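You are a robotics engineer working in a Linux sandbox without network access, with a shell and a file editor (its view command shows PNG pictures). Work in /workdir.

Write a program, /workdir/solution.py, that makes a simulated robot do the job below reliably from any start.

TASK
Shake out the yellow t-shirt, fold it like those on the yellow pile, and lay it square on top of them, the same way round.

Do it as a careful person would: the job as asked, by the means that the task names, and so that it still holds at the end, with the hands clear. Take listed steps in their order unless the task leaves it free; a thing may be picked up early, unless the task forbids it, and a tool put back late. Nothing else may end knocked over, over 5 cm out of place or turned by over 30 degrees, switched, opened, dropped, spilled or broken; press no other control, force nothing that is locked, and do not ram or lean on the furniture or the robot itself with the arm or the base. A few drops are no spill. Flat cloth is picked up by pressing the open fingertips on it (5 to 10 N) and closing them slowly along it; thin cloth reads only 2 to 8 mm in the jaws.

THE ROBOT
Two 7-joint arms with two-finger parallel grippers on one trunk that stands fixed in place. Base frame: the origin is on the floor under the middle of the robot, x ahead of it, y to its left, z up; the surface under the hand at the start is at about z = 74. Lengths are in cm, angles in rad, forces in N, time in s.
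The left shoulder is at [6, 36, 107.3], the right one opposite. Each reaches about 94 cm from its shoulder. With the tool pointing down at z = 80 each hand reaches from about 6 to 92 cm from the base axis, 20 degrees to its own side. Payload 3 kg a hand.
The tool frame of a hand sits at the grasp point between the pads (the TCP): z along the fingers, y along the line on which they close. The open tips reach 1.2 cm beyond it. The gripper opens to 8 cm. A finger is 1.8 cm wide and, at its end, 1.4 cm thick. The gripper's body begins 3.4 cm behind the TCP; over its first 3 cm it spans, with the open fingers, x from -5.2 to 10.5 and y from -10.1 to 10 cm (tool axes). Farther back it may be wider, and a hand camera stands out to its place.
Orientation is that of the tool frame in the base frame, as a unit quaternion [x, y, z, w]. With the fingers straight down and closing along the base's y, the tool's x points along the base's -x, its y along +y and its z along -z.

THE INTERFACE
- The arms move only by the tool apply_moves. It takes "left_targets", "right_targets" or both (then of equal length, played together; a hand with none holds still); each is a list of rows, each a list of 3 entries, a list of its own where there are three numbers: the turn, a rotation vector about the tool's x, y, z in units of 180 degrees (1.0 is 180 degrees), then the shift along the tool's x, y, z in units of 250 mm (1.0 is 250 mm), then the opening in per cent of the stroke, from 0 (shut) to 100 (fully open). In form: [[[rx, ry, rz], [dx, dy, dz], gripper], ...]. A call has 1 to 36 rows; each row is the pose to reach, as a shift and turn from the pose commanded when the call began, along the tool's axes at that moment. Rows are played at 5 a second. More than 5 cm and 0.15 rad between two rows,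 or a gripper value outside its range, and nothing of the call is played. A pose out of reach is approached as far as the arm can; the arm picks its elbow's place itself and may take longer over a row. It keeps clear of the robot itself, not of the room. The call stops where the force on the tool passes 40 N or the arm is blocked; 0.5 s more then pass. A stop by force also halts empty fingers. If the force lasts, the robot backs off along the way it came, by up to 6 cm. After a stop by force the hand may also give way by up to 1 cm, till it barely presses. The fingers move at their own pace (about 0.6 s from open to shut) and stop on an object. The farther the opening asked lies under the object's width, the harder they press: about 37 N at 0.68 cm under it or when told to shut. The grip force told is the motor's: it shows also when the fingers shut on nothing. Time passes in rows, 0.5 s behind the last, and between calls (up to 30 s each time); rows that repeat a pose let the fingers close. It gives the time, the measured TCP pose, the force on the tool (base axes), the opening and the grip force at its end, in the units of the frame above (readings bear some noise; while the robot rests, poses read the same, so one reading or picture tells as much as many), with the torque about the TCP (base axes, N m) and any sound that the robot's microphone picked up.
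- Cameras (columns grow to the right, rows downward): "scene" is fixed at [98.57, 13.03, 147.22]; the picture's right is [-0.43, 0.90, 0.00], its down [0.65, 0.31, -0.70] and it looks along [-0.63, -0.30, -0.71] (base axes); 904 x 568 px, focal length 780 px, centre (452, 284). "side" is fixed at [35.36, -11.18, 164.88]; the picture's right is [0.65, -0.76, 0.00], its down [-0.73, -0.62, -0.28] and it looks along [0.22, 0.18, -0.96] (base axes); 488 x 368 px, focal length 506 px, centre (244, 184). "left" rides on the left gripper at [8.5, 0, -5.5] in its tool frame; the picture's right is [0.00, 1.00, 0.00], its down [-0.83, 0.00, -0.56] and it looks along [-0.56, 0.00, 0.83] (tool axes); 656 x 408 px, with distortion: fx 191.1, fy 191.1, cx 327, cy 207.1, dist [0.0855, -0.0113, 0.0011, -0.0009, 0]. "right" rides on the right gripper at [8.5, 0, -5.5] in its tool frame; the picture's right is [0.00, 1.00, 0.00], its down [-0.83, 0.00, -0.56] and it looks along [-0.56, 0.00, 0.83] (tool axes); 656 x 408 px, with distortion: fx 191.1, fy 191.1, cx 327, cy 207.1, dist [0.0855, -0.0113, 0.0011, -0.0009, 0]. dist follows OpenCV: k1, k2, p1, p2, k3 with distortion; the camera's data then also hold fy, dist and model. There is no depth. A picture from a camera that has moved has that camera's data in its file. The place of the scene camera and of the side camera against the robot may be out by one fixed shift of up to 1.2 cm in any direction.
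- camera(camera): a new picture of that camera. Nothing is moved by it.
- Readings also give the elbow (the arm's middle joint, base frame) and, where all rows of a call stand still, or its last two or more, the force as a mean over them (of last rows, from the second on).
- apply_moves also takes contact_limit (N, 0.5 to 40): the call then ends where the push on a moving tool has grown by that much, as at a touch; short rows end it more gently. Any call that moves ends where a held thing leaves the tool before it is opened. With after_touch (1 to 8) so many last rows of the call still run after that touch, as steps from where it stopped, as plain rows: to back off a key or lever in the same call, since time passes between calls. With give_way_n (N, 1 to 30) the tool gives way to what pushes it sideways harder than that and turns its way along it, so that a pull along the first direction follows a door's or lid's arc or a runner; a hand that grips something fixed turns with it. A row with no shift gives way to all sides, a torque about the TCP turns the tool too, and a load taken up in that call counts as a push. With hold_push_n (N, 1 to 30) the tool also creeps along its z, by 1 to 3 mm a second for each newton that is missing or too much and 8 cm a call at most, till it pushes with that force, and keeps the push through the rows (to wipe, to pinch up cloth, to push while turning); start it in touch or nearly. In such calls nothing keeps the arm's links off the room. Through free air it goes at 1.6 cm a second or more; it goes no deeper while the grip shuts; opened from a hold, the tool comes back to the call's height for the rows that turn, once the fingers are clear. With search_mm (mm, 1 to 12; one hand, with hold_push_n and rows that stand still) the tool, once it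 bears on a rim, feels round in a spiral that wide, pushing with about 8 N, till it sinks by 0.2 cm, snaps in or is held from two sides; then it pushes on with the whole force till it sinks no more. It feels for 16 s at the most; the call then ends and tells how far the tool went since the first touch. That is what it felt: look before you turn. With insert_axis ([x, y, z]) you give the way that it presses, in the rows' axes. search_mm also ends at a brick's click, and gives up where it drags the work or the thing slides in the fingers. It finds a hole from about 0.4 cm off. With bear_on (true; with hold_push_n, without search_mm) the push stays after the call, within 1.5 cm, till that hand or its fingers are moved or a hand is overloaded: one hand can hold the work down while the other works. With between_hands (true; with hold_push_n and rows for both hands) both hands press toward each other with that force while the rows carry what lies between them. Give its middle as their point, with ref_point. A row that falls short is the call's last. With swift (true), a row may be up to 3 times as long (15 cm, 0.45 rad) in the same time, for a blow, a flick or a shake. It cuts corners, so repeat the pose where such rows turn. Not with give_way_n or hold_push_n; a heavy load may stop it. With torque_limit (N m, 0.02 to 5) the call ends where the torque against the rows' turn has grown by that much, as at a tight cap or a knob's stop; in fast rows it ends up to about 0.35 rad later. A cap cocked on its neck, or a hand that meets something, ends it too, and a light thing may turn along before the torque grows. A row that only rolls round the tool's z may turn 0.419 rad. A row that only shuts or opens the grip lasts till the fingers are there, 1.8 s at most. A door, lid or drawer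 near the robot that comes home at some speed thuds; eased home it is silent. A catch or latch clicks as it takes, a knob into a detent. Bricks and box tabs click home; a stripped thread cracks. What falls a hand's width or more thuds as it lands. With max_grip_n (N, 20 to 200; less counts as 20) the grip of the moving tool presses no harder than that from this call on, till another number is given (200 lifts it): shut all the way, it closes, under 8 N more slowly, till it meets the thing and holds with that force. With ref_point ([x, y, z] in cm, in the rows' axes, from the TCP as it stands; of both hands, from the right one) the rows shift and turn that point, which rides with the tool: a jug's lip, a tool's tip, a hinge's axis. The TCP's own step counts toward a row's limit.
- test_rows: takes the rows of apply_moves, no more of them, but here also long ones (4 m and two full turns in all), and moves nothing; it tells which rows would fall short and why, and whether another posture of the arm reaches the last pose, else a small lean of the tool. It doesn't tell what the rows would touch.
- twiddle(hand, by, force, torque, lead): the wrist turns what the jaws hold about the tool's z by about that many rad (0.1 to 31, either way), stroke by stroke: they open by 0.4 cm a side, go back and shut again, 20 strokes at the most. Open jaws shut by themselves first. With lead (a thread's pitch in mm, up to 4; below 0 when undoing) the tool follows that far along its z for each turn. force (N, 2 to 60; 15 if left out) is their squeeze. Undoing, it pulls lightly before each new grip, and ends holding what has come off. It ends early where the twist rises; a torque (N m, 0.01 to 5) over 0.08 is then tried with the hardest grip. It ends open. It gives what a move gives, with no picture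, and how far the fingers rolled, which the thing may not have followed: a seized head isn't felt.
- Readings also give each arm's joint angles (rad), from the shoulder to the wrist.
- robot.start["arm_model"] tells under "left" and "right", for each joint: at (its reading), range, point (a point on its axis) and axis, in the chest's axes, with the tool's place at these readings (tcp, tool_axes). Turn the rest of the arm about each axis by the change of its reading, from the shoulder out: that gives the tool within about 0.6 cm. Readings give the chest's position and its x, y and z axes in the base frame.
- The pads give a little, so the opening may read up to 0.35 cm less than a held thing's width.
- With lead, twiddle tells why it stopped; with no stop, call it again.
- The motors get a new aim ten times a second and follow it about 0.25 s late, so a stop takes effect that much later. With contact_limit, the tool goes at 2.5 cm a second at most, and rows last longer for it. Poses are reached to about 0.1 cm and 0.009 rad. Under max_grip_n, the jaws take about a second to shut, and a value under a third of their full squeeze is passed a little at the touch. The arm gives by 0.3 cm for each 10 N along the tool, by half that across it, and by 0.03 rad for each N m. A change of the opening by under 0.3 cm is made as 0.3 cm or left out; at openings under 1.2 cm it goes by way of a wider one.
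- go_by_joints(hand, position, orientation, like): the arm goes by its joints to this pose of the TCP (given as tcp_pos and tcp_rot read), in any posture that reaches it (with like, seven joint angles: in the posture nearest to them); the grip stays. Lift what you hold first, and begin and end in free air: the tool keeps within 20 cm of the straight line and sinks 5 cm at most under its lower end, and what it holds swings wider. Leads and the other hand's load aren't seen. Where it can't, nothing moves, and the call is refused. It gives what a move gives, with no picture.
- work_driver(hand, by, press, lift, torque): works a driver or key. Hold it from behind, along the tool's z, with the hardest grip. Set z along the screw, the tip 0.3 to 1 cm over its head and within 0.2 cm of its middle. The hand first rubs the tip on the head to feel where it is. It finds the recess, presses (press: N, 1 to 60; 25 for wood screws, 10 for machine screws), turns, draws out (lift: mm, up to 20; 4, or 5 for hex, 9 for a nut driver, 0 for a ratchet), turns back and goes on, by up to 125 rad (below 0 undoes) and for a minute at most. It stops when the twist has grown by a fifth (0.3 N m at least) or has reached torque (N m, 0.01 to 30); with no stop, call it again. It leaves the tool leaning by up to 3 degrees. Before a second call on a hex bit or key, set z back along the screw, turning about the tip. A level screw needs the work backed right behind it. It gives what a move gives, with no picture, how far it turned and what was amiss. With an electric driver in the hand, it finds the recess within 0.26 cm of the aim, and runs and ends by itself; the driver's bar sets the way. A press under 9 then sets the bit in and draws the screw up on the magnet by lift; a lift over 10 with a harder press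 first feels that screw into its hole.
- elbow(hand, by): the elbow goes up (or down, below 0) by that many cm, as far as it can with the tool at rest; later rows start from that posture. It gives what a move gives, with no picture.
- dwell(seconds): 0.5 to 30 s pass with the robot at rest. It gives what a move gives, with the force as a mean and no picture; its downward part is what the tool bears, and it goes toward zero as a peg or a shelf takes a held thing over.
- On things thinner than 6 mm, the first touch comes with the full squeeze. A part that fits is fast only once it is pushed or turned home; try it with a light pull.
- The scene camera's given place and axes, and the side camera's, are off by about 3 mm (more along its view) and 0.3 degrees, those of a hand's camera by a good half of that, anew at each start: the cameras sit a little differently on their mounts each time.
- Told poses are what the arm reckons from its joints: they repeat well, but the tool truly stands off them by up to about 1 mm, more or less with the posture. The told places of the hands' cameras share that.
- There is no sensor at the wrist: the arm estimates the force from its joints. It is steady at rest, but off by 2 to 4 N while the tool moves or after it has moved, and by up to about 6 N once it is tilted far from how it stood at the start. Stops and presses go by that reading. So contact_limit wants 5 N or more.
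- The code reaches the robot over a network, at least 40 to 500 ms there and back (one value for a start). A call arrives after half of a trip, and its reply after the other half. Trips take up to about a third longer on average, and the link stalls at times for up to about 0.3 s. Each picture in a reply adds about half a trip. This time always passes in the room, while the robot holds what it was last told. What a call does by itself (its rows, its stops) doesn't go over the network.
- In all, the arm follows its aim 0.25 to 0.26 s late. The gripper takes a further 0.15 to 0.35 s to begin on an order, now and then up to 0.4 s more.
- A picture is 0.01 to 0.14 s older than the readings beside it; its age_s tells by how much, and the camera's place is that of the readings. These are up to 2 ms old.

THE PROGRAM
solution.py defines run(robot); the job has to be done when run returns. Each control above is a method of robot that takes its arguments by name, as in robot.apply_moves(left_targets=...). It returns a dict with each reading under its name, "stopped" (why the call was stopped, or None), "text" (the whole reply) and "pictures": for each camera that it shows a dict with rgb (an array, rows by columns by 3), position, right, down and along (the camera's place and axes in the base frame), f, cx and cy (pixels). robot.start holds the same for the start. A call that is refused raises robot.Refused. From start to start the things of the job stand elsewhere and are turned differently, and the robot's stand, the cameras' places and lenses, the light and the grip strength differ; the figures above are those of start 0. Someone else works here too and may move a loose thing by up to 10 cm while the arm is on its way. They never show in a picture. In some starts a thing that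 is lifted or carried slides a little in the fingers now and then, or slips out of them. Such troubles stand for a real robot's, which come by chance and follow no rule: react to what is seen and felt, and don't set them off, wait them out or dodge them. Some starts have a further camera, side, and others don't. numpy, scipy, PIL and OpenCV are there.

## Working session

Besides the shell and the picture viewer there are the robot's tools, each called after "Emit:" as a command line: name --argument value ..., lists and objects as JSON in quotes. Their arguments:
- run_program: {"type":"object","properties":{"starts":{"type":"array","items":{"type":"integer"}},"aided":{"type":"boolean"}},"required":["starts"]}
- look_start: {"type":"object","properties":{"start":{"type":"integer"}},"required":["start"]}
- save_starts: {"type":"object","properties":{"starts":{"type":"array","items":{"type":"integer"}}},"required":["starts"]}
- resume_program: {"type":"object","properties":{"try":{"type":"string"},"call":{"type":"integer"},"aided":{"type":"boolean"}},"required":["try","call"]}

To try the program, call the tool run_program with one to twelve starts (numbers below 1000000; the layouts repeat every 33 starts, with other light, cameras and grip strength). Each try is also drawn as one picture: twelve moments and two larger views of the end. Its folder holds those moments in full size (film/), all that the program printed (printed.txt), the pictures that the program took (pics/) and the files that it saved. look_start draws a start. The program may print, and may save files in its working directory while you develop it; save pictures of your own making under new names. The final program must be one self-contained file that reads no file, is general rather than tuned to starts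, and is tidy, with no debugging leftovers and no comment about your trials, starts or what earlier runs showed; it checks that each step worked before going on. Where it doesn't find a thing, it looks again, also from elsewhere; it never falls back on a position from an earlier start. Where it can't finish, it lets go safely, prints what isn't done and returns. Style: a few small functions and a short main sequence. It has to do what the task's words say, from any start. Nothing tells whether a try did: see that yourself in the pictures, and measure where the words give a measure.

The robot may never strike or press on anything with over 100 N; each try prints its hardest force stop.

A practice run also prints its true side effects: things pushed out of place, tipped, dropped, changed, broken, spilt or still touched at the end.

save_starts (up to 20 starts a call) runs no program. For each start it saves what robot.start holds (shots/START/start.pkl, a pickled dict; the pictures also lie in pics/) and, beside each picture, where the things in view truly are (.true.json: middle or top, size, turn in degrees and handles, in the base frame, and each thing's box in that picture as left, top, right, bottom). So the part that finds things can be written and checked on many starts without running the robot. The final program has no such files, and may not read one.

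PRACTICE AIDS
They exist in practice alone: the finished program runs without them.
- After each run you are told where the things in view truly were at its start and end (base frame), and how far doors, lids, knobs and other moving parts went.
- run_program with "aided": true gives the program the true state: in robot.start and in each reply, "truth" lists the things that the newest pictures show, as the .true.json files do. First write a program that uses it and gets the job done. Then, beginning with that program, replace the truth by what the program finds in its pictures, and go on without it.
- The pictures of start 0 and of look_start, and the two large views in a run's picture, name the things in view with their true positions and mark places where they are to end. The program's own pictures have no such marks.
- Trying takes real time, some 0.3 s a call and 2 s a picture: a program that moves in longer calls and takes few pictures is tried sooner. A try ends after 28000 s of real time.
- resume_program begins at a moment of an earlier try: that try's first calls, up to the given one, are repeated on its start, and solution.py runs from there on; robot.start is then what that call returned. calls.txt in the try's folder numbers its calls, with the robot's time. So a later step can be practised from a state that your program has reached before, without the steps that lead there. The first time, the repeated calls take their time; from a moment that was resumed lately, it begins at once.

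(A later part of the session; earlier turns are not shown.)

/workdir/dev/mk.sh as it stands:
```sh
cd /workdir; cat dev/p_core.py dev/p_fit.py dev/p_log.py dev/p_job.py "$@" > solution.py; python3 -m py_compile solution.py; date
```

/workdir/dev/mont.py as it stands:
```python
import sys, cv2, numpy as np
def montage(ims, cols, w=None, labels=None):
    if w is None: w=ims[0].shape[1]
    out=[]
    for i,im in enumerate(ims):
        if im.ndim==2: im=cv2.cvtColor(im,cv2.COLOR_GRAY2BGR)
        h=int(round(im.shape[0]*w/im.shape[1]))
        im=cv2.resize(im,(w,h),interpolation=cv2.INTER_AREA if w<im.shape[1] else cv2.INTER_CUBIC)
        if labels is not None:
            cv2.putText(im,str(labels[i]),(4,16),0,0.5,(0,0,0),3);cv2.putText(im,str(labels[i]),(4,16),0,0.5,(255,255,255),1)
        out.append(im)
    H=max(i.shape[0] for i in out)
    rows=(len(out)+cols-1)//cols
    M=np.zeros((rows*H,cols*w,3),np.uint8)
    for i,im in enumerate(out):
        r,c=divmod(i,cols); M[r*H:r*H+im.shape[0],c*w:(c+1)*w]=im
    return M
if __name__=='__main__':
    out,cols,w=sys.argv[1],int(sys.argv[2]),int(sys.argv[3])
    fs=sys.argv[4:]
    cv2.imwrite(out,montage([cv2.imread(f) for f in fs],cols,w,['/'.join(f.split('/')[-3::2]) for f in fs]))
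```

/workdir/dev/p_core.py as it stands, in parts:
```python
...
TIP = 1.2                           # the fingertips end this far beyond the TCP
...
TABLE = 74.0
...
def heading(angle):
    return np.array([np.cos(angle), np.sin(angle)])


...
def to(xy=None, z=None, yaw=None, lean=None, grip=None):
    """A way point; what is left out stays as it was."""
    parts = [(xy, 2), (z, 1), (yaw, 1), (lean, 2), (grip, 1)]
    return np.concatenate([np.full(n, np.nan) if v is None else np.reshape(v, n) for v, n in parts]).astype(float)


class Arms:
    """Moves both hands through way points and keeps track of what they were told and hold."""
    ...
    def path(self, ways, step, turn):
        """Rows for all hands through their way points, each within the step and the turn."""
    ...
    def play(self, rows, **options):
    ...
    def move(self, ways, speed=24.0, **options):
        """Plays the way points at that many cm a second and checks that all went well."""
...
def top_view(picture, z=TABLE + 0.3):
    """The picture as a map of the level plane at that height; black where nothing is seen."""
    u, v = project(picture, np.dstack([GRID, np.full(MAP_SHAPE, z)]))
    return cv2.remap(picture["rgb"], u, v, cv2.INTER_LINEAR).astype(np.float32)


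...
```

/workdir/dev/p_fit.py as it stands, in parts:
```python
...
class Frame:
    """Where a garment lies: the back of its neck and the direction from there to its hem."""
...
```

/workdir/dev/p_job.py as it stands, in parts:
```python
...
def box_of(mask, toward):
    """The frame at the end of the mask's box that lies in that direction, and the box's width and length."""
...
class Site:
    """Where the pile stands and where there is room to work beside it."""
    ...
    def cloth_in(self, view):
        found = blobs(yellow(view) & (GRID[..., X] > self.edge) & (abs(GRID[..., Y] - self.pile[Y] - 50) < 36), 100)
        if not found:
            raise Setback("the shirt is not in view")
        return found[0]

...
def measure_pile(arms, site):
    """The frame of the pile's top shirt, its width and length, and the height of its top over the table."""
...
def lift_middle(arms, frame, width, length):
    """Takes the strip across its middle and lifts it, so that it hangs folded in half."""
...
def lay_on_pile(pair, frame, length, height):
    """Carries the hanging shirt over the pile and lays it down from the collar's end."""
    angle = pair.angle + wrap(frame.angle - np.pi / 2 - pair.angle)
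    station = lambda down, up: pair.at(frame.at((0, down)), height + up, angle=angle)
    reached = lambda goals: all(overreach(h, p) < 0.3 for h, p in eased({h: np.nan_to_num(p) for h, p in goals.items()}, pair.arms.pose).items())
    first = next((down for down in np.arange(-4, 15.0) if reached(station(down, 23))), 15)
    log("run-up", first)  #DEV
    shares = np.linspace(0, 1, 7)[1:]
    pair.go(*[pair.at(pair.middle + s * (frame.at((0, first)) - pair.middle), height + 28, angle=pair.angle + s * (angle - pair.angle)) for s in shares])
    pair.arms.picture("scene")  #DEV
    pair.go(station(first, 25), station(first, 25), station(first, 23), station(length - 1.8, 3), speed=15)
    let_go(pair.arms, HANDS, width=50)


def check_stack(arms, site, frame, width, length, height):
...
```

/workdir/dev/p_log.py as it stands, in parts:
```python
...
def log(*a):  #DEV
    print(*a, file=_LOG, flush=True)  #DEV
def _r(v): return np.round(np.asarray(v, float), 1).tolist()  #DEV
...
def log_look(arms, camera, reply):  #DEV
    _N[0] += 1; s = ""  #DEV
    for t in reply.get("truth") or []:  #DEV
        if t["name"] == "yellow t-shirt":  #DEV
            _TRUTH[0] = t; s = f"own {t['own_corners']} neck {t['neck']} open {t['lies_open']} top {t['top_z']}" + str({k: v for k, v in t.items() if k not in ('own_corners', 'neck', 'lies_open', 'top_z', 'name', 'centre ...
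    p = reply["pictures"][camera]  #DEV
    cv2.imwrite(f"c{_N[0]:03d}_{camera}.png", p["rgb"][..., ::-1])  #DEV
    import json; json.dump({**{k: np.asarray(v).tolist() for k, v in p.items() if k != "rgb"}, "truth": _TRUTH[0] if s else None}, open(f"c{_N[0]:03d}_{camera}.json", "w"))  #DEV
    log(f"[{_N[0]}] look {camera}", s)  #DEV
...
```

```bash
cd /workdir; d=$(ls -d runs/* | tail -1); cat $d/log.txt | cut -c1-330; cat $d/calls.txt | tail -22 | cut -c1-120; python3 dev/mont.py viz/a.png 2 700 $d/c*scene.png
```

```text
[1] t=127.7 w=3 n=8 g4 swift l:[61.4, 1.6, 84.2] y-3.14 L-0.38,-0.04 F[-1.8, 0.0, 2.1] o5.98 q[0.5, -0.0, 0.2, -2.8] r:[48.3, 1.6, 84.2] y0.00 L0.41,0.05 F[-0.2, 0.8, 1.2] o6.02 q[0.4, 0.3, -1.2, 1.8] 
[2] t=128.9 w=14 n=3 g4 l:[61.4, 1.7, 75.9] y-3.14 L-0.38,-0.04 F[-1.9, 0.0, 2.6] o5.98 q[0.5, 0.0, 0.2, -2.8] r:[48.2, 1.7, 76.1] y0.00 L0.40,0.05 F[-0.1, 1.1, 6.5] o5.98 q[0.4, 0.2, -1.5, 2.0] 
[3] t=139.1 w=145 n=11 g5 hold_push_n l:[61.2, 1.6, 75.8] y-3.14 L-0.37,-0.04 F[-0.9, 0.4, 11.3] o0.45 q[0.5, 0.0, 0.2, -2.8] r:[48.4, 1.8, 76.0] y0.00 L0.40,0.05 F[0.7, 0.7, 8.9] o0.48 q[0.4, 0.2, -1.5, 2.0] 
[4] t=141.5 w=175 n=8 g4 l:[61.2, -12.4, 101.4] y-3.14 L-0.31,-0.11 F[-0.9, 0.7, -1.7] o0.45 q[0.6, 0.1, 0.2, -2.5] r:[48.4, -12.5, 101.4] y0.00 L0.40,0.03 F[2.2, 2.8, -2.8] o0.45 q[0.2, 0.3, -0.2, 0.7] 
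[5] t=145.2 w=209 n=14 g5 l:[47.1, -41.9, 105.6] y-1.56 L0.14,-0.60 F[0.7, 1.0, 0.8] o0.42 q[1.1, -0.1, 0.3, -0.7] r:[46.8, -54.9, 105.3] y1.59 L0.00,0.36 F[0.9, 0.4, 1.2] o0.42 q[0.7, -1.2, -0.1, -1.9] 
test 54 69.2 every row is in reach
test 55.5 70.0 every row is in reach
test 57 70.8 every row is in reach
test 58.5 71.6 every row is in reach
[6] t=148.9 w=240 n=12 g10 l:[34.6, -42.0, 103.7] y-1.56 L0.55,-0.88 F[-0.6, 2.1, 1.1] o0.42 q[1.6, -0.5, 0.3, -0.4] r:[34.3, -54.8, 103.4] y1.59 L0.40,0.30 F[-0.6, 2.9, -0.9] o0.42 q[0.1, -0.9, -0.3, -2.0] 
[7] t=150.9 w=263 n=5 g10 swift l:[54.4, -41.8, 84.4] y-1.56 L0.45,-0.80 F[-2.0, 1.1, 2.9] o0.42 q[1.0, 0.1, 0.0, -0.6] r:[54.2, -54.8, 83.4] y1.59 L0.40,0.30 F[0.7, 0.0, 0.0] o0.42 q[1.6, -2.2, -0.2, -2.1] 
trial c1 5
[8] look scene own [[58.2, -44.1, 78.3], [59.1, -58.2, 77.8], [59.6, -55.2, 80.3], [62.0, -44.8, 78.2]] neck [58.8, -50.3, 78.5] open 0.21 top 85.7{}
[9] t=154.7 w=299 n=13 g10 l:[34.4, -41.9, 104.5] y-1.56 L0.55,-0.88 F[-1.0, 1.2, 2.3] o0.42 q[1.6, -0.5, 0.1, -0.2] r:[34.3, -54.9, 103.4] y1.59 L0.40,0.30 F[0.3, 1.3, 0.3] o0.42 q[0.1, -0.9, -0.3, -2.0] 
[10] t=156.8 w=319 n=5 g10 swift l:[54.3, -41.8, 84.4] y-1.56 L0.45,-0.80 F[-1.3, 2.0, 1.0] o0.42 q[1.0, 0.1, -0.1, -0.6] r:[54.3, -54.8, 83.4] y1.59 L0.40,0.30 F[1.5, 0.9, -0.5] o0.42 q[1.6, -2.2, -0.1, -2.2] 
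trial c2 5
[11] look scene own [[56.0, -43.0, 78.3], [58.5, -59.1, 77.7], [55.0, -55.5, 78.7], [58.7, -42.6, 78.5]] neck [62.5, -49.9, 78.3] open 0.2 top 85.7{}
[12] t=160.0 w=350 n=11 g10 l:[46.5, -41.8, 104.4] y-1.56 L0.55,-0.88 F[-0.1, 1.3, 2.4] o0.42 q[1.2, -0.2, 0.0, -0.4] r:[46.3, -54.9, 103.4] y1.59 L0.40,0.30 F[0.2, 1.5, 0.1] o0.42 q[0.5, -1.0, -0.1, -2.0] 
[13] t=162.8 w=378 n=7 g10 swift l:[54.4, -41.7, 84.4] y-1.56 L0.45,-0.80 F[-2.8, 3.2, 1.3] o0.38 q[1.0, 0.1, -0.0, -0.6] r:[54.2, -54.8, 83.3] y1.59 L0.40,0.30 F[1.4, 1.2, 0.2] o0.42 q[1.7, -2.2, 0.0, -2.2] 
trial d1 7
[14] look scene own [[61.6, -42.7, 78.3], [61.2, -58.4, 78.4], [58.4, -56.8, 80.2], [62.7, -41.7, 79.2]] neck [65.5, -50.6, 78.4] open 0.23 top 85.6{}
[15] t=165.9 w=408 n=11 g10 l:[46.4, -41.8, 104.4] y-1.56 L0.55,-0.88 F[-0.9, 0.5, 2.4] o0.38 q[1.2, -0.2, 0.1, -0.4] r:[46.2, -54.9, 103.4] y1.59 L0.40,0.30 F[0.1, -0.4, -0.1] o0.42 q[0.4, -1.0, -0.0, -2.1] 
[16] t=168.6 w=436 n=7 g10 swift l:[54.4, -41.8, 84.3] y-1.56 L0.45,-0.80 F[-1.7, 2.0, 3.6] o0.38 q[1.0, 0.1, -0.0, -0.6] r:[54.3, -54.8, 83.4] y1.59 L0.40,0.30 F[2.2, 0.7, 2.5] o0.42 q[1.7, -2.2, 0.0, -2.2] 
trial d2 7
[17] look scene own [[57.9, -43.4, 78.3], [59.7, -58.2, 78.6], [55.1, -55.7, 78.8], [58.3, -41.4, 78.7]] neck [62.8, -49.5, 78.3] open 0.21 top 85.8{}
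52 125.3 s camera
53 127.7 s apply_moves
54 128.9 s apply_moves
55 139.1 s apply_moves
56 141.5 s apply_moves
57 145.2 s apply_moves
58 145.3 s test_rows
59 145.4 s test_rows
60 145.5 s test_rows
61 145.6 s test_rows
62 148.9 s apply_moves
63 150.9 s apply_moves
64 151.0 s camera
65 154.7 s apply_moves
66 156.8 s apply_moves
67 156.9 s camera
68 160.0 s apply_moves
69 162.8 s apply_moves
70 162.8 s camera
71 165.9 s apply_moves
72 168.6 s apply_moves
73 168.7 s camera
```

View /workdir/viz/a.png

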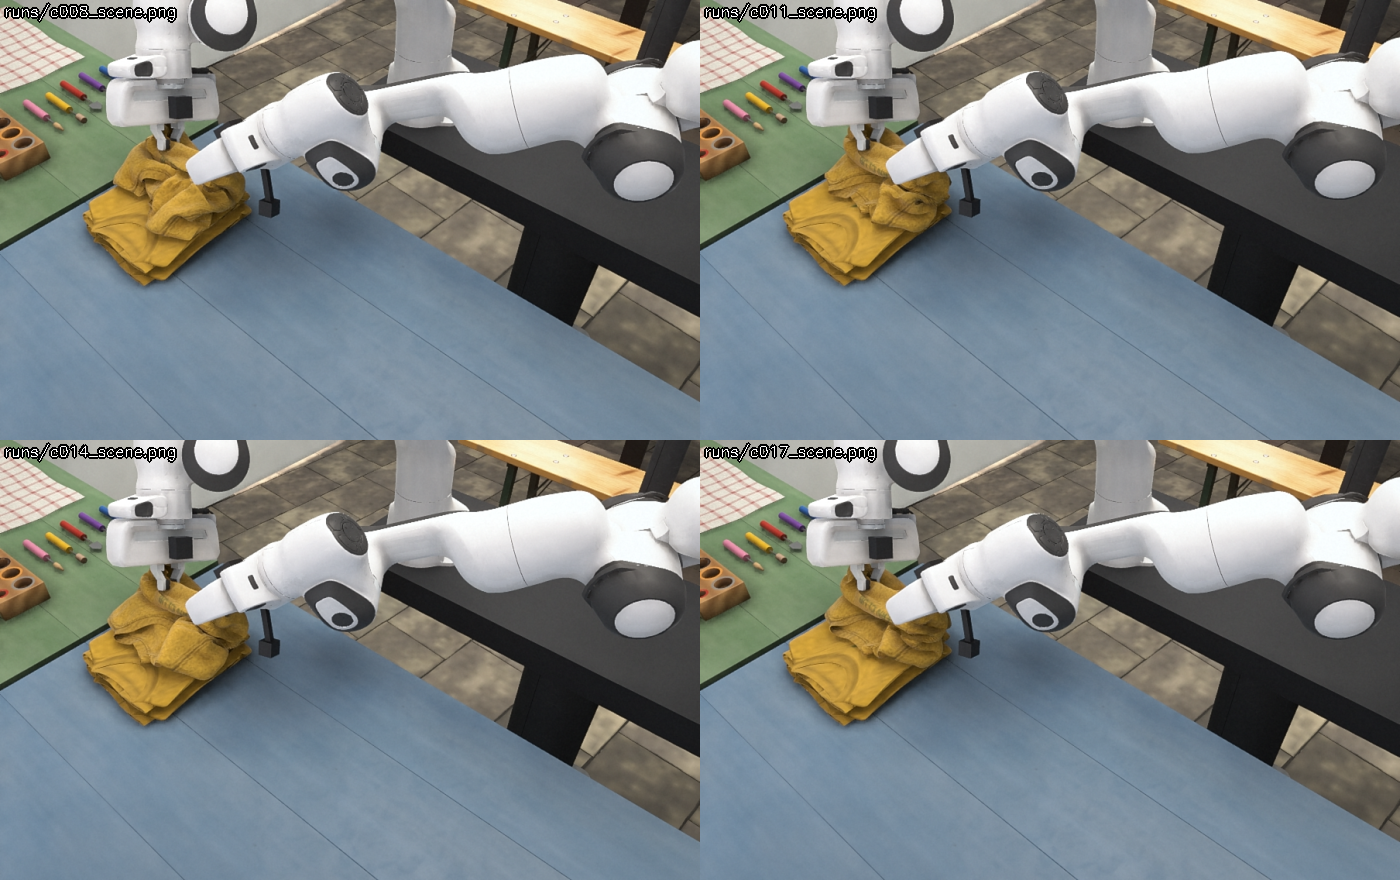

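```bash
cd /workdir; cat > dev/g2.py <<'E'


def slide_stack(arms, site, height, shift):
    """Presses the open fingertips on the stack and slides it over the table."""
    z = TABLE + height + TIP
    arms.move({"right": [to(site.pile, z + 10, 0.0, (0, 0), 100)]}, speed=50)
    arms.move({"right": [to(z=z + 1)]})
    arms.play([{"right": arms.pose["right"]}] * 5, hold_push_n=8)
    arms.play(arms.path({"right": [to(site.pile + shift)]}, 1.5, 0.1), hold_push_n=8)
    arms.move({"right": [to(z=z + 10)]})
    site.pile = site.pile + shift


def run(robot):
    arms = Arms(robot)
    site = Site.__new__(Site); site.pile = np.array([61, -48.3]); site.edge = 36; site.near = 37; site.y = 1.5
    try:
        view = top_view(robot.start["pictures"]["right"], TABLE + 0.8)
        strip, width, length = box_of(site.cloth_in(view), heading(-np.pi / 2))
        shift = np.array([-8.4, 9.5])
        slide_stack(arms, site, 3.6, shift)
        pile, w, l, height = measure_pile(arms, site)
        log("pile box", _r(pile.neck), round(pile.angle, 3), _r([w, l]))
        pair = lift_middle(arms, strip, 21.0, length)
        lay_on_pile(pair, pile, l, height)
        check_stack(arms, site, pile, w, l, height)
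        slide_stack(arms, site, height + 2.5, -shift)
        check_stack(arms, site, Frame(pile.neck - shift, pile.angle), w, l, height)
    except Setback as e:
        log("SETBACK", e); print("SETBACK", e)
E
python3 - <<'E'
s=open('/workdir/dev/p_log.py').read()
s=s.replace('''    p = reply["pictures"][camera]  #DEV''','''    s += " PILE" + str([(t["centre"][:2], t["yaw"]) for t in reply.get("truth") or [] if t["name"].startswith("folded")]) if reply.get("truth") else ""  #DEV
    p = reply["pictures"][camera]  #DEV''').replace('_TRUTH[0] if s else None','_TRUTH[0] if s.startswith("own") else None')
open('/workdir/dev/p_log.py','w').write(s)
E
sed -i 's/np.arange(-4, 15.0)/np.arange(-2, 15.0)/' dev/p_job.py; sh dev/mk.sh dev/g2.py
```

```text
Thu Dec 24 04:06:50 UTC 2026
```

Emit:
resume_program --try "015_start3" --call 52 --aided true

```text
start 3: the program ran to its end; ended at 173 s after 30 calls; force stops 1, the hardest at 40 N; side effects: none; picture: runs/022_start3/film.png
truly, at the start (base frame, cm): yellow t-shirt middle [66.5, -9.5, 77.0], its own corners (two of the hem, then the upper outer ends) [[59.3, -6.0, 74.2], [64.9, -12.1, 74.5], [63.7, -17.6, 74.1], [62.8, 0.3, 74.1]], the middle of its top edge [75.8, -13.8, 74.9], 18% lying open; potted nerve plant middle [44.0, 41.5, 77.3], turned -90.0 degrees; folded yellow t-shirt middle [61.0, -48.3, 77.1], turned -89.0 degrees; folded yellow t-shirt middle [61.9, -47.8, 75.0], turned -91.0 degrees; glasshouse roof middle [54.0, 49.0, 77.3], turned -90.0 degrees; potted moss middle [44.0, 49.0, 76.5], turned -90.0 degrees; eaves frame middle [68.0, 49.0, 74.5], turned -90.0 degrees
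truly, at the end (base frame, cm): yellow t-shirt middle [56.0, -53.1, 78.1], its own corners (two of the hem, then the upper outer ends) [[54.8, -44.4, 78.2], [58.3, -58.3, 76.2], [56.3, -56.6, 78.9], [61.6, -46.8, 78.3]], the middle of its top edge [63.3, -55.3, 78.8], 26% lying open; folded yellow t-shirt middle [65.8, -46.6, 77.1], turned -91.0 degrees; potted nerve plant middle [44.0, 41.5, 77.3], turned -90.0 degrees; potted moss middle [44.0, 49.0, 76.5], turned -90.0 degrees; folded yellow t-shirt middle [64.9, -47.0, 75.0], turned -95.0 degrees; glasshouse roof middle [54.0, 49.0, 77.3], turned -90.0 degrees
```

```bash
cd /workdir; d=$(ls -d runs/* | tail -1); cat $d/log.txt | cut -c1-260; C=57,-43 NOT=1 Z=79 BOX=22,22,0.09 python3 dev/tv.py viz/a.png 3 $(ls $d/c*right.png | tail -3)
```

```text
[1] t=127.0 w=3 n=5 g21 swift r:[61.0, -48.2, 88.8] y0.00 L0.00,0.00 F[0.2, 0.0, 0.4] o8.0 q[-0.6, 0.4, -0.2, -0.1] 
[2] t=128.0 w=3 n=2 g47 r:[61.1, -48.4, 79.8] y0.00 L0.00,0.00 F[1.4, -0.6, 0.1] o8.0 q[-0.5, 0.3, -0.3, -0.0] 
[3] t=129.6 w=6 n=5 g48 hold_push_n r:[61.0, -48.3, 78.9] y0.00 L0.00,0.00 F[-2.0, -0.6, 4.7] o8.0 q[-0.5, 0.3, -0.3, -0.0] 
[4] t=130.9 w=9 n=9 g44 hold_push_n r:[59.2, -46.2, 79.1] y0.00 L0.00,0.00 F[-0.4, -1.2, 2.0] o8.0 q[-0.5, 0.3, -0.3, 0.0] MISS 9.9 STOP stopped in row 4 (right hand): the force on the tool passed its limit at 40 N (the reading
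[5] t=132.3 w=12 n=3 g46 r:[59.3, -46.2, 88.8] y0.00 L0.00,0.00 F[0.5, -0.5, -1.5] o8.0 q[-0.5, 0.3, -0.2, -0.1] 
[6] t=133.8 w=14 n=4 g22 swift r:[54.6, -23.8, 110.0] y0.00 L-0.20,0.00 F[0.2, 0.3, -0.5] o8.0 q[-0.3, 0.5, 0.1, 0.2] 
[7] look right own [[63.0, 23.9, 75.0], [48.4, 23.5, 74.2], [57.8, -8.6, 74.1], [57.9, -13.5, 74.3]] neck [55.0, -22.6, 74.2] open 0.59 top 77.3{} PILE[([60.7, -47.9], -89.0), ([61.6, -47.5], -92.0)]
[8] t=135.7 w=17 n=2 g30 swift r:[54.6, -38.7, 110.0] y0.00 L-0.20,0.00 F[0.1, 0.1, 1.0] o8.0 q[-0.4, 0.4, 0.0, -0.1] 
[9] look right own [[63.0, 23.9, 75.0], [48.4, 23.5, 74.2], [57.8, -8.6, 74.1], [57.9, -13.5, 74.3]] neck [55.0, -22.6, 74.2] open 0.59 top 77.3{} PILE[([60.7, -47.9], -89.0), ([61.6, -47.5], -92.0)]
pile [60.2, -47.8] 3.1999999999999993 0.9849908379177479 540 0.9457221267092187
pile box [71.4, -47.9] 3.142 [20.6, 22.5]
[10] t=139.2 w=22 n=8 g4 swift l:[61.3, 1.6, 84.1] y-3.14 L-0.38,-0.04 F[-1.4, 2.3, 1.0] o5.98 q[0.5, 0.0, 0.2, -2.7] r:[48.3, 1.6, 84.1] y0.00 L0.41,0.05 F[-0.7, 0.1, -0.8] o6.02 q[0.2, 0.4, -1.3, 1.8] 
[11] t=140.4 w=29 n=3 g4 l:[61.4, 1.6, 76.0] y-3.14 L-0.38,-0.04 F[-1.9, -0.8, 1.6] o5.98 q[0.5, 0.0, 0.2, -2.8] r:[48.4, 1.6, 76.1] y0.00 L0.40,0.05 F[2.0, -1.1, 8.1] o6.02 q[0.3, 0.3, -1.5, 2.0] 
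[12] t=145.4 w=73 n=11 g5 hold_push_n l:[61.3, 1.6, 75.8] y-3.14 L-0.37,-0.04 F[-0.4, 1.9, 10.5] o0.48 q[0.5, 0.0, 0.2, -2.8] r:[48.5, 1.7, 76.0] y-0.00 L0.40,0.04 F[1.4, -1.7, 10.1] o0.45 q[0.3, 0.3, -1.5, 2.0] 
[13] t=147.7 w=97 n=8 g4 l:[61.2, -12.5, 101.4] y-3.14 L-0.31,-0.12 F[-0.1, 1.3, 0.5] o0.48 q[0.6, 0.1, 0.2, -2.5] r:[48.6, -12.5, 101.4] y0.00 L0.40,0.03 F[-0.3, 0.1, -1.3] o0.45 q[0.1, 0.4, -0.2, 0.7] 
run-up 15
[14] t=151.9 w=141 n=16 g5 l:[56.2, -41.5, 104.6] y-1.56 L0.46,-0.94 F[0.7, 1.3, 3.2] o0.45 q[1.0, 0.0, 0.5, -1.0] r:[56.4, -54.5, 104.4] y1.58 L-0.00,0.36 F[0.8, -0.3, 1.5] o0.42 q[0.4, -0.9, 0.4, -2.2] 
[15] look scene own [[53.5, -42.0, 83.5], [56.2, -56.6, 81.8], [55.9, -52.6, 87.9], [58.5, -43.0, 86.4]] neck [58.4, -48.9, 80.3] open 0.12 top 106.6{} PILE[([60.7, -47.9], -89.0), ([61.6, -47.5], -92.0)]
[16] t=155.9 w=246 n=15 g10 l:[50.1, -41.5, 79.8] y-1.56 L0.34,-0.80 F[-3.0, -0.8, 5.2] o0.45 q[1.1, 0.0, 0.5, -1.0] r:[50.6, -54.8, 80.4] y1.58 L-0.00,0.36 F[-8.6, -3.2, 27.2] o0.42 q[0.2, -0.7, 0.9, -2.7] 
[17] t=158.7 w=301 n=3 g10 l:[50.3, -41.4, 87.6] y-1.56 L0.34,-0.80 F[-1.5, 0.9, 2.6] o4.03 q[1.1, 0.0, 0.5, -1.0] r:[50.6, -54.4, 87.4] y1.58 L-0.00,0.36 F[-2.0, -1.9, 0.6] o4.03 q[0.3, -0.8, 0.7, -2.6] 
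[18] t=161.5 w=304 n=10 g19 swift l:[42.1, 48.7, 111.7] y0.00 L0.00,0.00 F[-0.9, 1.9, 0.5] o4.03 q[0.1, -0.4, -0.2, -0.2] 
[19] t=163.1 w=307 n=4 g57 swift r:[62.1, -48.2, 109.2] y0.00 L-0.20,0.00 F[-0.4, -1.2, -2.5] o8.0 q[0.9, -1.4, 0.5, -0.6] 
[20] look right own [[54.8, -44.2, 78.1], [58.0, -57.5, 76.8], [55.6, -54.9, 79.5], [59.9, -44.2, 78.2]] neck [59.3, -50.0, 78.3] open 0.23 top 82.5{} PILE[([65.8, -46.6], -91.0), ([64.9, -47.0], -95.0)]
stack [-0.6, -4.6] [3.8, 3.4] 179 [0.1, 16.1]
[21] look scene own [[54.8, -44.2, 78.1], [58.0, -57.5, 76.8], [55.6, -54.9, 79.5], [59.9, -44.2, 78.2]] neck [59.3, -50.0, 78.3] open 0.23 top 82.5{} PILE[([65.8, -46.6], -91.0), ([64.9, -47.0], -95.0)]
[22] t=164.6 w=311 n=2 g57 swift r:[60.1, -48.0, 90.2] y0.00 L0.00,0.00 F[-0.3, -2.5, 1.0] o8.0 q[1.0, -1.2, 0.9, -0.8] 
[23] t=165.7 w=317 n=2 g60 r:[60.1, -47.9, 81.1] y0.00 L0.00,0.00 F[1.5, 0.7, -1.1] o8.0 q[0.8, -1.0, 1.0, -0.9] 
[24] t=167.3 w=335 n=5 g61 hold_push_n r:[60.1, -47.9, 79.8] y-0.00 L-0.01,0.01 F[-0.8, 1.1, 6.4] o8.0 q[0.8, -1.0, 1.1, -0.9] MISS 2.1 
[25] t=169.7 w=364 n=9 g63 hold_push_n r:[68.5, -57.2, 79.6] y-0.00 L-0.01,0.02 F[-0.9, 1.1, 4.6] o8.0 q[0.4, -0.9, 1.0, -0.9] 
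[26] t=170.9 w=374 n=3 g65 r:[68.5, -57.1, 90.5] y-0.00 L-0.01,0.02 F[1.7, 0.0, 0.3] o8.0 q[0.5, -1.1, 0.9, -0.8] 
[27] t=171.7 w=375 n=1 g65 swift l:[42.2, 48.8, 111.7] y0.00 L0.00,0.00 F[-0.8, 1.4, 0.8] o4.03 q[0.1, -0.4, -0.2, -0.1] 
[28] t=172.9 w=376 n=2 g64 swift r:[70.3, -57.1, 109.7] y0.00 L-0.20,0.00 F[-0.2, 0.3, 1.1] o8.0 q[0.4, -1.1, 0.6, -0.6] 
[29] look right own [[54.8, -44.4, 78.2], [58.3, -58.3, 76.2], [56.3, -56.6, 78.9], [61.6, -46.8, 78.3]] neck [63.3, -55.3, 78.8] open 0.26 top 82.5{} PILE[([65.8, -46.6], -91.0), ([64.9, -47.0], -95.0)]
stack [-9.9, 3.3] [-4.2, 10.0] 269 [-5.2, 20.2]
[30] look scene own [[54.8, -44.4, 78.2], [58.3, -58.3, 76.2], [56.3, -56.6, 78.9], [61.6, -46.8, 78.3]] neck [63.3, -55.3, 78.8] open 0.26 top 82.5{} PILE[([65.8, -46.6], -91.0), ([64.9, -47.0], -95.0)]
```

View /workdir/viz/a.png

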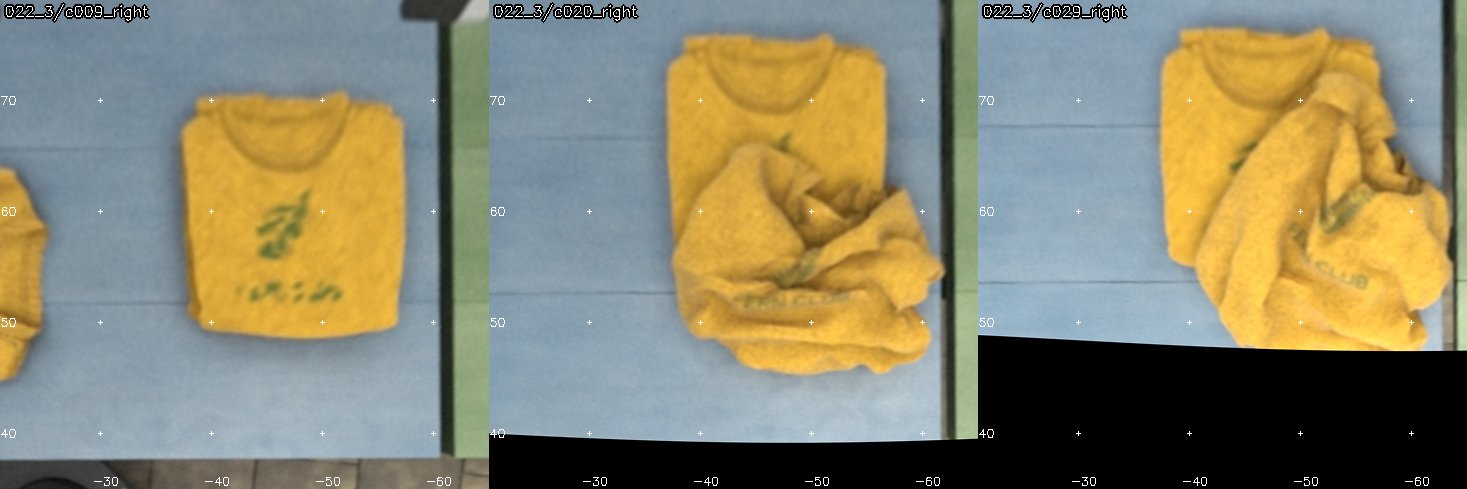

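```bash
cd /workdir; cat dev/p_core.py
```

```text
import itertools

import cv2
import numpy as np
from scipy import ndimage, optimize
from scipy.spatial.transform import Rotation as Rot

# Lengths are in cm and angles in rad, in the base frame.
HANDS = ("left", "right")
SIDE = {"left": 1.0, "right": -1.0}
OTHER = {"left": "right", "right": "left"}
SHOULDER = {hand: np.array([6.0, 36.0 * SIDE[hand], 107.3]) for hand in HANDS}
UPPER_ARM, FOREARM, WRIST_OFFSET, TOOL_LENGTH = 32.7, 39.3, 8.8, 20.7
WRIST_RANGE = (25.0, 70.0)          # usable distances of the wrist from the shoulder
TIP = 1.2                           # the fingertips end this far beyond the TCP
BODY_CORNERS = np.array([(-5.2, 0, -3.4), (10.5, 0, -3.4)] + [(x, y, -3.4) for x in (-3, 3) for y in (-10, 10)])
TABLE = 74.0
FINGERS_DOWN = Rot.from_quat([0, 1, 0, 0])
X, Y, Z, YAW, LEAN, GRIP = 0, 1, 2, 3, slice(4, 6), 6    # a hand's pose is one such vector


class Setback(Exception):
    """A step did not work; the shirt has to be looked at anew."""


def unit(v):
    v = np.asarray(v, float)
    return v / max(np.linalg.norm(v), 1e-9)


def heading(angle):
    return np.array([np.cos(angle), np.sin(angle)])


def angle_of(v):
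    return float(np.arctan2(v[1], v[0]))


def across(v):
    return np.array([-v[1], v[0]])


def wrap(angle):
    return (angle + np.pi) % (2 * np.pi) - np.pi


# ---------------------------------------------------------------- the arms

def rotation(pose):
    """Fingers down, turned by the yaw, then swung toward the horizontal lean vector."""
    lean_x, lean_y = pose[LEAN]
    return Rot.from_rotvec([lean_y, -lean_x, 0]) * Rot.from_euler("z", pose[YAW]) * FINGERS_DOWN


def finger_axis(lean):
    tilt = np.hypot(*lean)
    return np.array([*(np.sinc(tilt / np.pi) * np.asarray(lean)), -np.cos(tilt)])


def wrist_place(hand, pose):
    axis = finger_axis(pose[LEAN])
    flange = pose[:3] - TOOL_LENGTH * axis
    back = SHOULDER[hand] - flange
    return flange + WRIST_OFFSET * unit(back - (back @ axis) * axis)


def overreach(hand, pose):
    """How far the wrist would be beyond (+) or short of (-) its range."""
    distance = np.linalg.norm(wrist_place(hand, pose) - SHOULDER[hand])
    return distance - np.clip(distance, *WRIST_RANGE)


def arm_balls(hand, pose):
    """Centres and radii of balls that cover the arm, with its elbow up."""
    shoulder, wrist = SHOULDER[hand], wrist_place(hand, pose)
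    span = min(np.linalg.norm(wrist - shoulder), UPPER_ARM + FOREARM - 0.1)
    out = unit(wrist - shoulder)
    along = (span ** 2 + UPPER_ARM ** 2 - FOREARM ** 2) / (2 * span)
    elbow = shoulder + along * out + np.sqrt(max(UPPER_ARM ** 2 - along ** 2, 0)) * unit([0, 0, 1] - out[2] * out)
    tool = [(0, 0, -1, 2), (0, -7, -7, 4), (0, 7, -7, 4), (0, 0, -7, 4.5), (8.5, 0, -5.5, 3),
            (0, 0, -13, 6.5), (0, 0, -20, 6), (0, 0, -25, 5)]
    tool = np.array(tool, float)
    centres = np.vstack([pose[:3] + rotation(pose).apply(tool[:, :3]), np.linspace(wrist, elbow, 6)])
    return centres, np.r_[tool[:, 3], np.full(6, 9.0)]


def gaps_between(left, right):
    return np.linalg.norm(left[0][:, None] - right[0][None], axis=2) - left[1][:, None] - right[1][None]


def clearance(poses):
    return gaps_between(*(arm_balls(hand, poses[hand]) for hand in HANDS)).min()


def headroom(pose):
    """The height of the gripper body's lowest corner over the table."""
    return pose[Z] + rotation(pose).apply(BODY_CORNERS)[:, Z].min() - TABLE


def eased(goals, others):
    """The goals, leant as little as it takes to reach them, clear of the table and of the other arm."""
    def leant(change):
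        return {h: goals[h] + np.r_[0, 0, 0, 0, d, 0] for h, d in zip(goals, change.reshape(-1, 2))}

    def strains(change):
        poses = leant(change)
        gaps = gaps_between(*(arm_balls(h, poses.get(h, others[h])) for h in HANDS))
        return np.r_[1.5 * change, np.linalg.norm(np.minimum(gaps - 4, 0)), [2 * overreach(h, p) for h, p in poses.items()],
                     [3 * min(headroom(p) - 1, 0) for p in poses.values()]]

    none = np.zeros(2 * len(goals))
    return leant(optimize.least_squares(strains, none, max_nfev=25, xtol=0.01).x) if strains(none).any() else goals


def yaw_room(hand, xy, yaw):
    """How far the last joint is from its stops."""
    turned = SIDE[hand] * (yaw - angle_of(xy - SHOULDER[hand][:2]))
    return min(turned + 3.6, 2.05 - turned)


def to(xy=None, z=None, yaw=None, lean=None, grip=None):
    """A way point; what is left out stays as it was."""
    parts = [(xy, 2), (z, 1), (yaw, 1), (lean, 2), (grip, 1)]
    return np.concatenate([np.full(n, np.nan) if v is None else np.reshape(v, n) for v, n in parts]).astype(float)


class Arms:
    """Moves both hands through way points and keeps track of what they were told and hold."""

    def __init__(self, robot):
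        self.robot, self.reply = robot, robot.start
        self.pose = {hand: np.r_[np.zeros(6), 100 * self.opening(hand) / 8].clip(0, 100) for hand in HANDS}
        self.holding = set()
        for hand in HANDS:  #DEV
            if self.reply[hand + "_finger_force"] > 10: self.holding.add(hand); self.pose[hand][GRIP] = 0  #DEV
        for hand in HANDS:
            self.pose[hand][YAW] = -0.8 * SIDE[hand] + angle_of(self.place(hand) - SHOULDER[hand])
            self.read_pose(hand)

    def place(self, hand):
        return np.array(self.reply[hand + "_tcp_pos"], float)

    def opening(self, hand):
        return self.reply[hand + "_opening"]

    def read_pose(self, hand):
        pose, turn = self.pose[hand], Rot.from_quat(self.reply[hand + "_tcp_rot"])
        axis = turn.apply([0, 0, 1.0])
        pose[:3], pose[LEAN] = self.place(hand), unit(axis[:2]) * np.arccos(np.clip(-axis[2], -1, 1))
        pose[YAW] -= (rotation(pose).inv() * turn).as_rotvec()[2]

    def path(self, ways, step, turn):
        """Rows for all hands through their way points, each within the step and the turn."""
        rows, now = [], {hand: self.pose[hand] for hand in ways}
        last = dict(now)
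        for i in range(max(map(len, ways.values()))):
            goal = {hand: np.where(np.isnan(way[i]), now[hand], way[i]) if i < len(way) else now[hand]
                    for hand, way in ways.items()}
            size = lambda a, b: max(max(np.linalg.norm((a[h] - b[h])[:3]) / step,
                                        (rotation(a[h]).inv() * rotation(b[h])).magnitude() / turn) for h in ways)
            count = int(np.ceil(max(size(now, goal), *[abs((goal[h] - now[h])[YAW]) / turn for h in ways], 1) - 1e-6))
            for k in range(1, count + 1):
                row = eased({h: now[h] + (goal[h] - now[h]) * k / count for h in ways}, self.pose)
                parts = int(np.ceil(max(size(last, row) / 1.02, 1)))
                rows += [{h: last[h] + (row[h] - last[h]) * j / parts for h in ways} for j in range(1, parts + 1)]
                last = row
            now = goal
        return rows

    def play(self, rows, **options):
        targets = {}
        for hand in rows[0]:
            back = rotation(self.pose[hand]).inv()
            targets[hand + "_targets"] = [[((back * rotation(row[hand])).as_rotvec() / np.pi).tolist(),
                                           (back.apply((row[hand] - self.pose[hand])[:3]) / 25).tolist(),
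                                           float(np.clip(row[hand][GRIP], 0, 100))] for row in rows]
        self.reply = self.robot.apply_moves(**targets, **options)
        for hand in rows[0]:
            self.pose[hand] = rows[-1][hand].copy()
            if self.reply["stopped"] or "hold_push_n" in options or self.miss(hand, rows[-1]) > 1.5:
                self.read_pose(hand)
        log_move(self, rows, options)  #DEV
        return self.reply["stopped"]

    def least_gap(self, rows):
        return min(clearance({**self.pose, **row}) for row in rows)

    def miss(self, hand, row):
        return np.linalg.norm(self.place(hand) - row[hand][:3])

    def move(self, ways, speed=24.0, **options):
        """Plays the way points at that many cm a second and checks that all went well."""
        if speed > 24:
            options["swift"] = True
        rows = self.path(ways, speed / 5, 0.42 if speed > 24 else 0.14)
        gap = self.least_gap(rows)
        if gap < min(1.0, clearance(self.pose) - 0.5):
            raise Setback(f"the arms would come too close ({gap:.1f})")
        for first in range(0, len(rows), 36):
            stopped = self.play(rows[first:first + 36], **options)
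            if stopped:
                raise Setback(stopped)
        for hand in ways:
            if self.miss(hand, rows[-1]) > 3:
                raise Setback(f"the {hand} hand fell short")
        for hand in self.holding:
            if self.opening(hand) < 0.05:
                raise Setback(f"the {hand} hand holds nothing")

    def picture(self, camera):
        reply = self.robot.camera(camera=camera)
        log_look(self, camera, reply)  #DEV
        return reply["pictures"][camera]


def grip_options(hand, xy, jaws, z, turn):
    """Costs and poses of the pinches at xy with both tips level, after which the wrist can turn by that much."""
    options = []
    for off in np.radians([0, 20, -20, 40, -40, 65, -65, 90]):
        for yaw in wrap(angle_of(jaws) - np.pi / 2 + off) + np.pi * np.arange(-2, 3):
            if min(yaw_room(hand, xy, yaw), yaw_room(hand, xy, yaw + turn) - 0.3) < 0.15:
                continue
            for tilt in (0, -0.15, 0.15, -0.3, 0.3, -0.45, -0.6):
                lean = tilt * heading(yaw)
                pose = np.r_[np.r_[xy, z] - TIP * finger_axis(lean), yaw, lean, 0]
                if overreach(hand, pose) == 0:
                    options.append((2 * abs(off) + 1.5 * abs(tilt) + 0.05 * abs(yaw), pose))
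    return sorted(options, key=lambda option: option[0])


def plan_pinch(arms, spots, jaws, z=TABLE, turn=0.0):
    """The best poses for pinches at these spots, with the jaws closing about along that direction."""
    jaws = jaws if isinstance(jaws, dict) else dict.fromkeys(spots, jaws)
    options = [grip_options(h, spots[h], jaws[h], z, turn) if h in spots else [(0, arms.pose[h])] for h in HANDS]
    lefts, rights = ([(cost, pose, arm_balls(h, pose)) for cost, pose in some] for h, some in zip(HANDS, options))
    best, poses = np.inf, None
    for left, right in itertools.product(lefts, rights):
        if left[0] + right[0] < best:
            gap = gaps_between(left[2], right[2]).min()
            cost = left[0] + right[0] + 0.3 * max(8 - gap, 0)
            if gap > 2 and cost < best:
                best, poses = cost, {"left": left[1], "right": right[1]}
    if poses is None:
        raise Setback("the cloth is out of reach")
    return {h: poses[h] for h in spots}


def pinch(arms, poses, width=55, height=0.8, push=7):
    """Presses the open fingertips on the cloth and shuts them slowly."""
    above = {h: pose + [0, 0, 9, 0, 0, 0, width] for h, pose in poses.items()}
    way = {h: [pose] for h, pose in above.items()}
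    if arms.least_gap(arms.path(way, 10, 0.42)) < 2:
        way = {h: [pose + [0, 15 * SIDE[h], 6, 0, 0, 0, 0], pose] for h, pose in above.items()}
    arms.move(way, speed=50 if not arms.holding & set(poses) else 24)
    arms.move({h: [to(z=poses[h][Z] + height + 1.5), to(z=poses[h][Z] + height)] for h in poses})
    grips = [width] * 6 + list(np.linspace(width, 0, 6)[1:])
    stopped = arms.play([{h: np.r_[arms.pose[h][:GRIP], g] for h in poses} for g in grips], hold_push_n=push)
    if stopped:
        arms.play([{h: np.r_[arms.pose[h][:GRIP], 0] for h in poses}])
    arms.holding |= set(poses)


def let_go(arms, hands, rise=8, width=45):
    arms.holding -= set(hands)
    arms.move({h: [to(grip=width), to(z=arms.pose[h][Z] + rise)] for h in hands})


# ---------------------------------------------------------------- seeing

CELL = 0.25                         # the table is mapped in cells of this size
MAP_ORIGIN, MAP_SHAPE = np.array([10.0, -80.0]), (460, 720)


def to_cell(xy):
    return np.round((np.asarray(xy) - MAP_ORIGIN) / CELL).astype(int)


def places(mask):
    return np.argwhere(mask) * CELL + MAP_ORIGIN


GRID = places(np.ones(MAP_SHAPE, bool)).reshape(*MAP_SHAPE, 2)


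def project(picture, points):
    """Pixel columns and rows of points; far outside the picture for those out of view."""
    rays = points - picture["position"]
    depth = np.maximum(rays @ picture["along"], 1e-3)
    x, y = rays @ picture["right"] / depth, rays @ picture["down"] / depth
    r2 = x * x + y * y
    k1, k2, p1, p2, k3 = picture.get("dist", np.zeros(5))
    gain = 1 + k1 * r2 + k2 * r2 ** 2 + k3 * r2 ** 3
    x, y = x * gain + 2 * p1 * x * y + p2 * (r2 + 2 * x * x), y * gain + p1 * (r2 + 2 * y * y) + 2 * p2 * x * y
    u, v = picture["f"] * x + picture["cx"], picture.get("fy", picture["f"]) * y + picture["cy"]
    return np.where(r2 < 4, u, -99).astype(np.float32), np.where(r2 < 4, v, -99).astype(np.float32)


def top_view(picture, z=TABLE + 0.3):
    """The picture as a map of the level plane at that height; black where nothing is seen."""
    u, v = project(picture, np.dstack([GRID, np.full(MAP_SHAPE, z)]))
    return cv2.remap(picture["rgb"], u, v, cv2.INTER_LINEAR).astype(np.float32)


def yellow(view):
    red, green, blue = np.moveaxis(view, -1, 0)
    return (red - blue > 0.3 * (red + blue) + 4) & (green > 0.55 * red) & (green < 0.95 * red)


def blobs(mask, least):
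    """The connected parts of the mask with at least that area, holes filled, the largest first."""
    labels, count = ndimage.label(ndimage.binary_opening(mask, iterations=1))
    areas = np.bincount(labels.ravel())[1:] * CELL ** 2
    return [ndimage.binary_fill_holes(labels == i + 1) for i in np.argsort(-areas) if areas[i] >= least]


def tip_toward(points, direction, inset=2.0):
    """A spot just inside the cloth's farthest tip in that direction, and the way the tip points."""
    end = points[np.argmax(points @ direction)]
    near = points[np.linalg.norm(points - end, axis=1) < 4.5]
    axis = unit(end - near.mean(0))
    return end - inset * axis, axis
```

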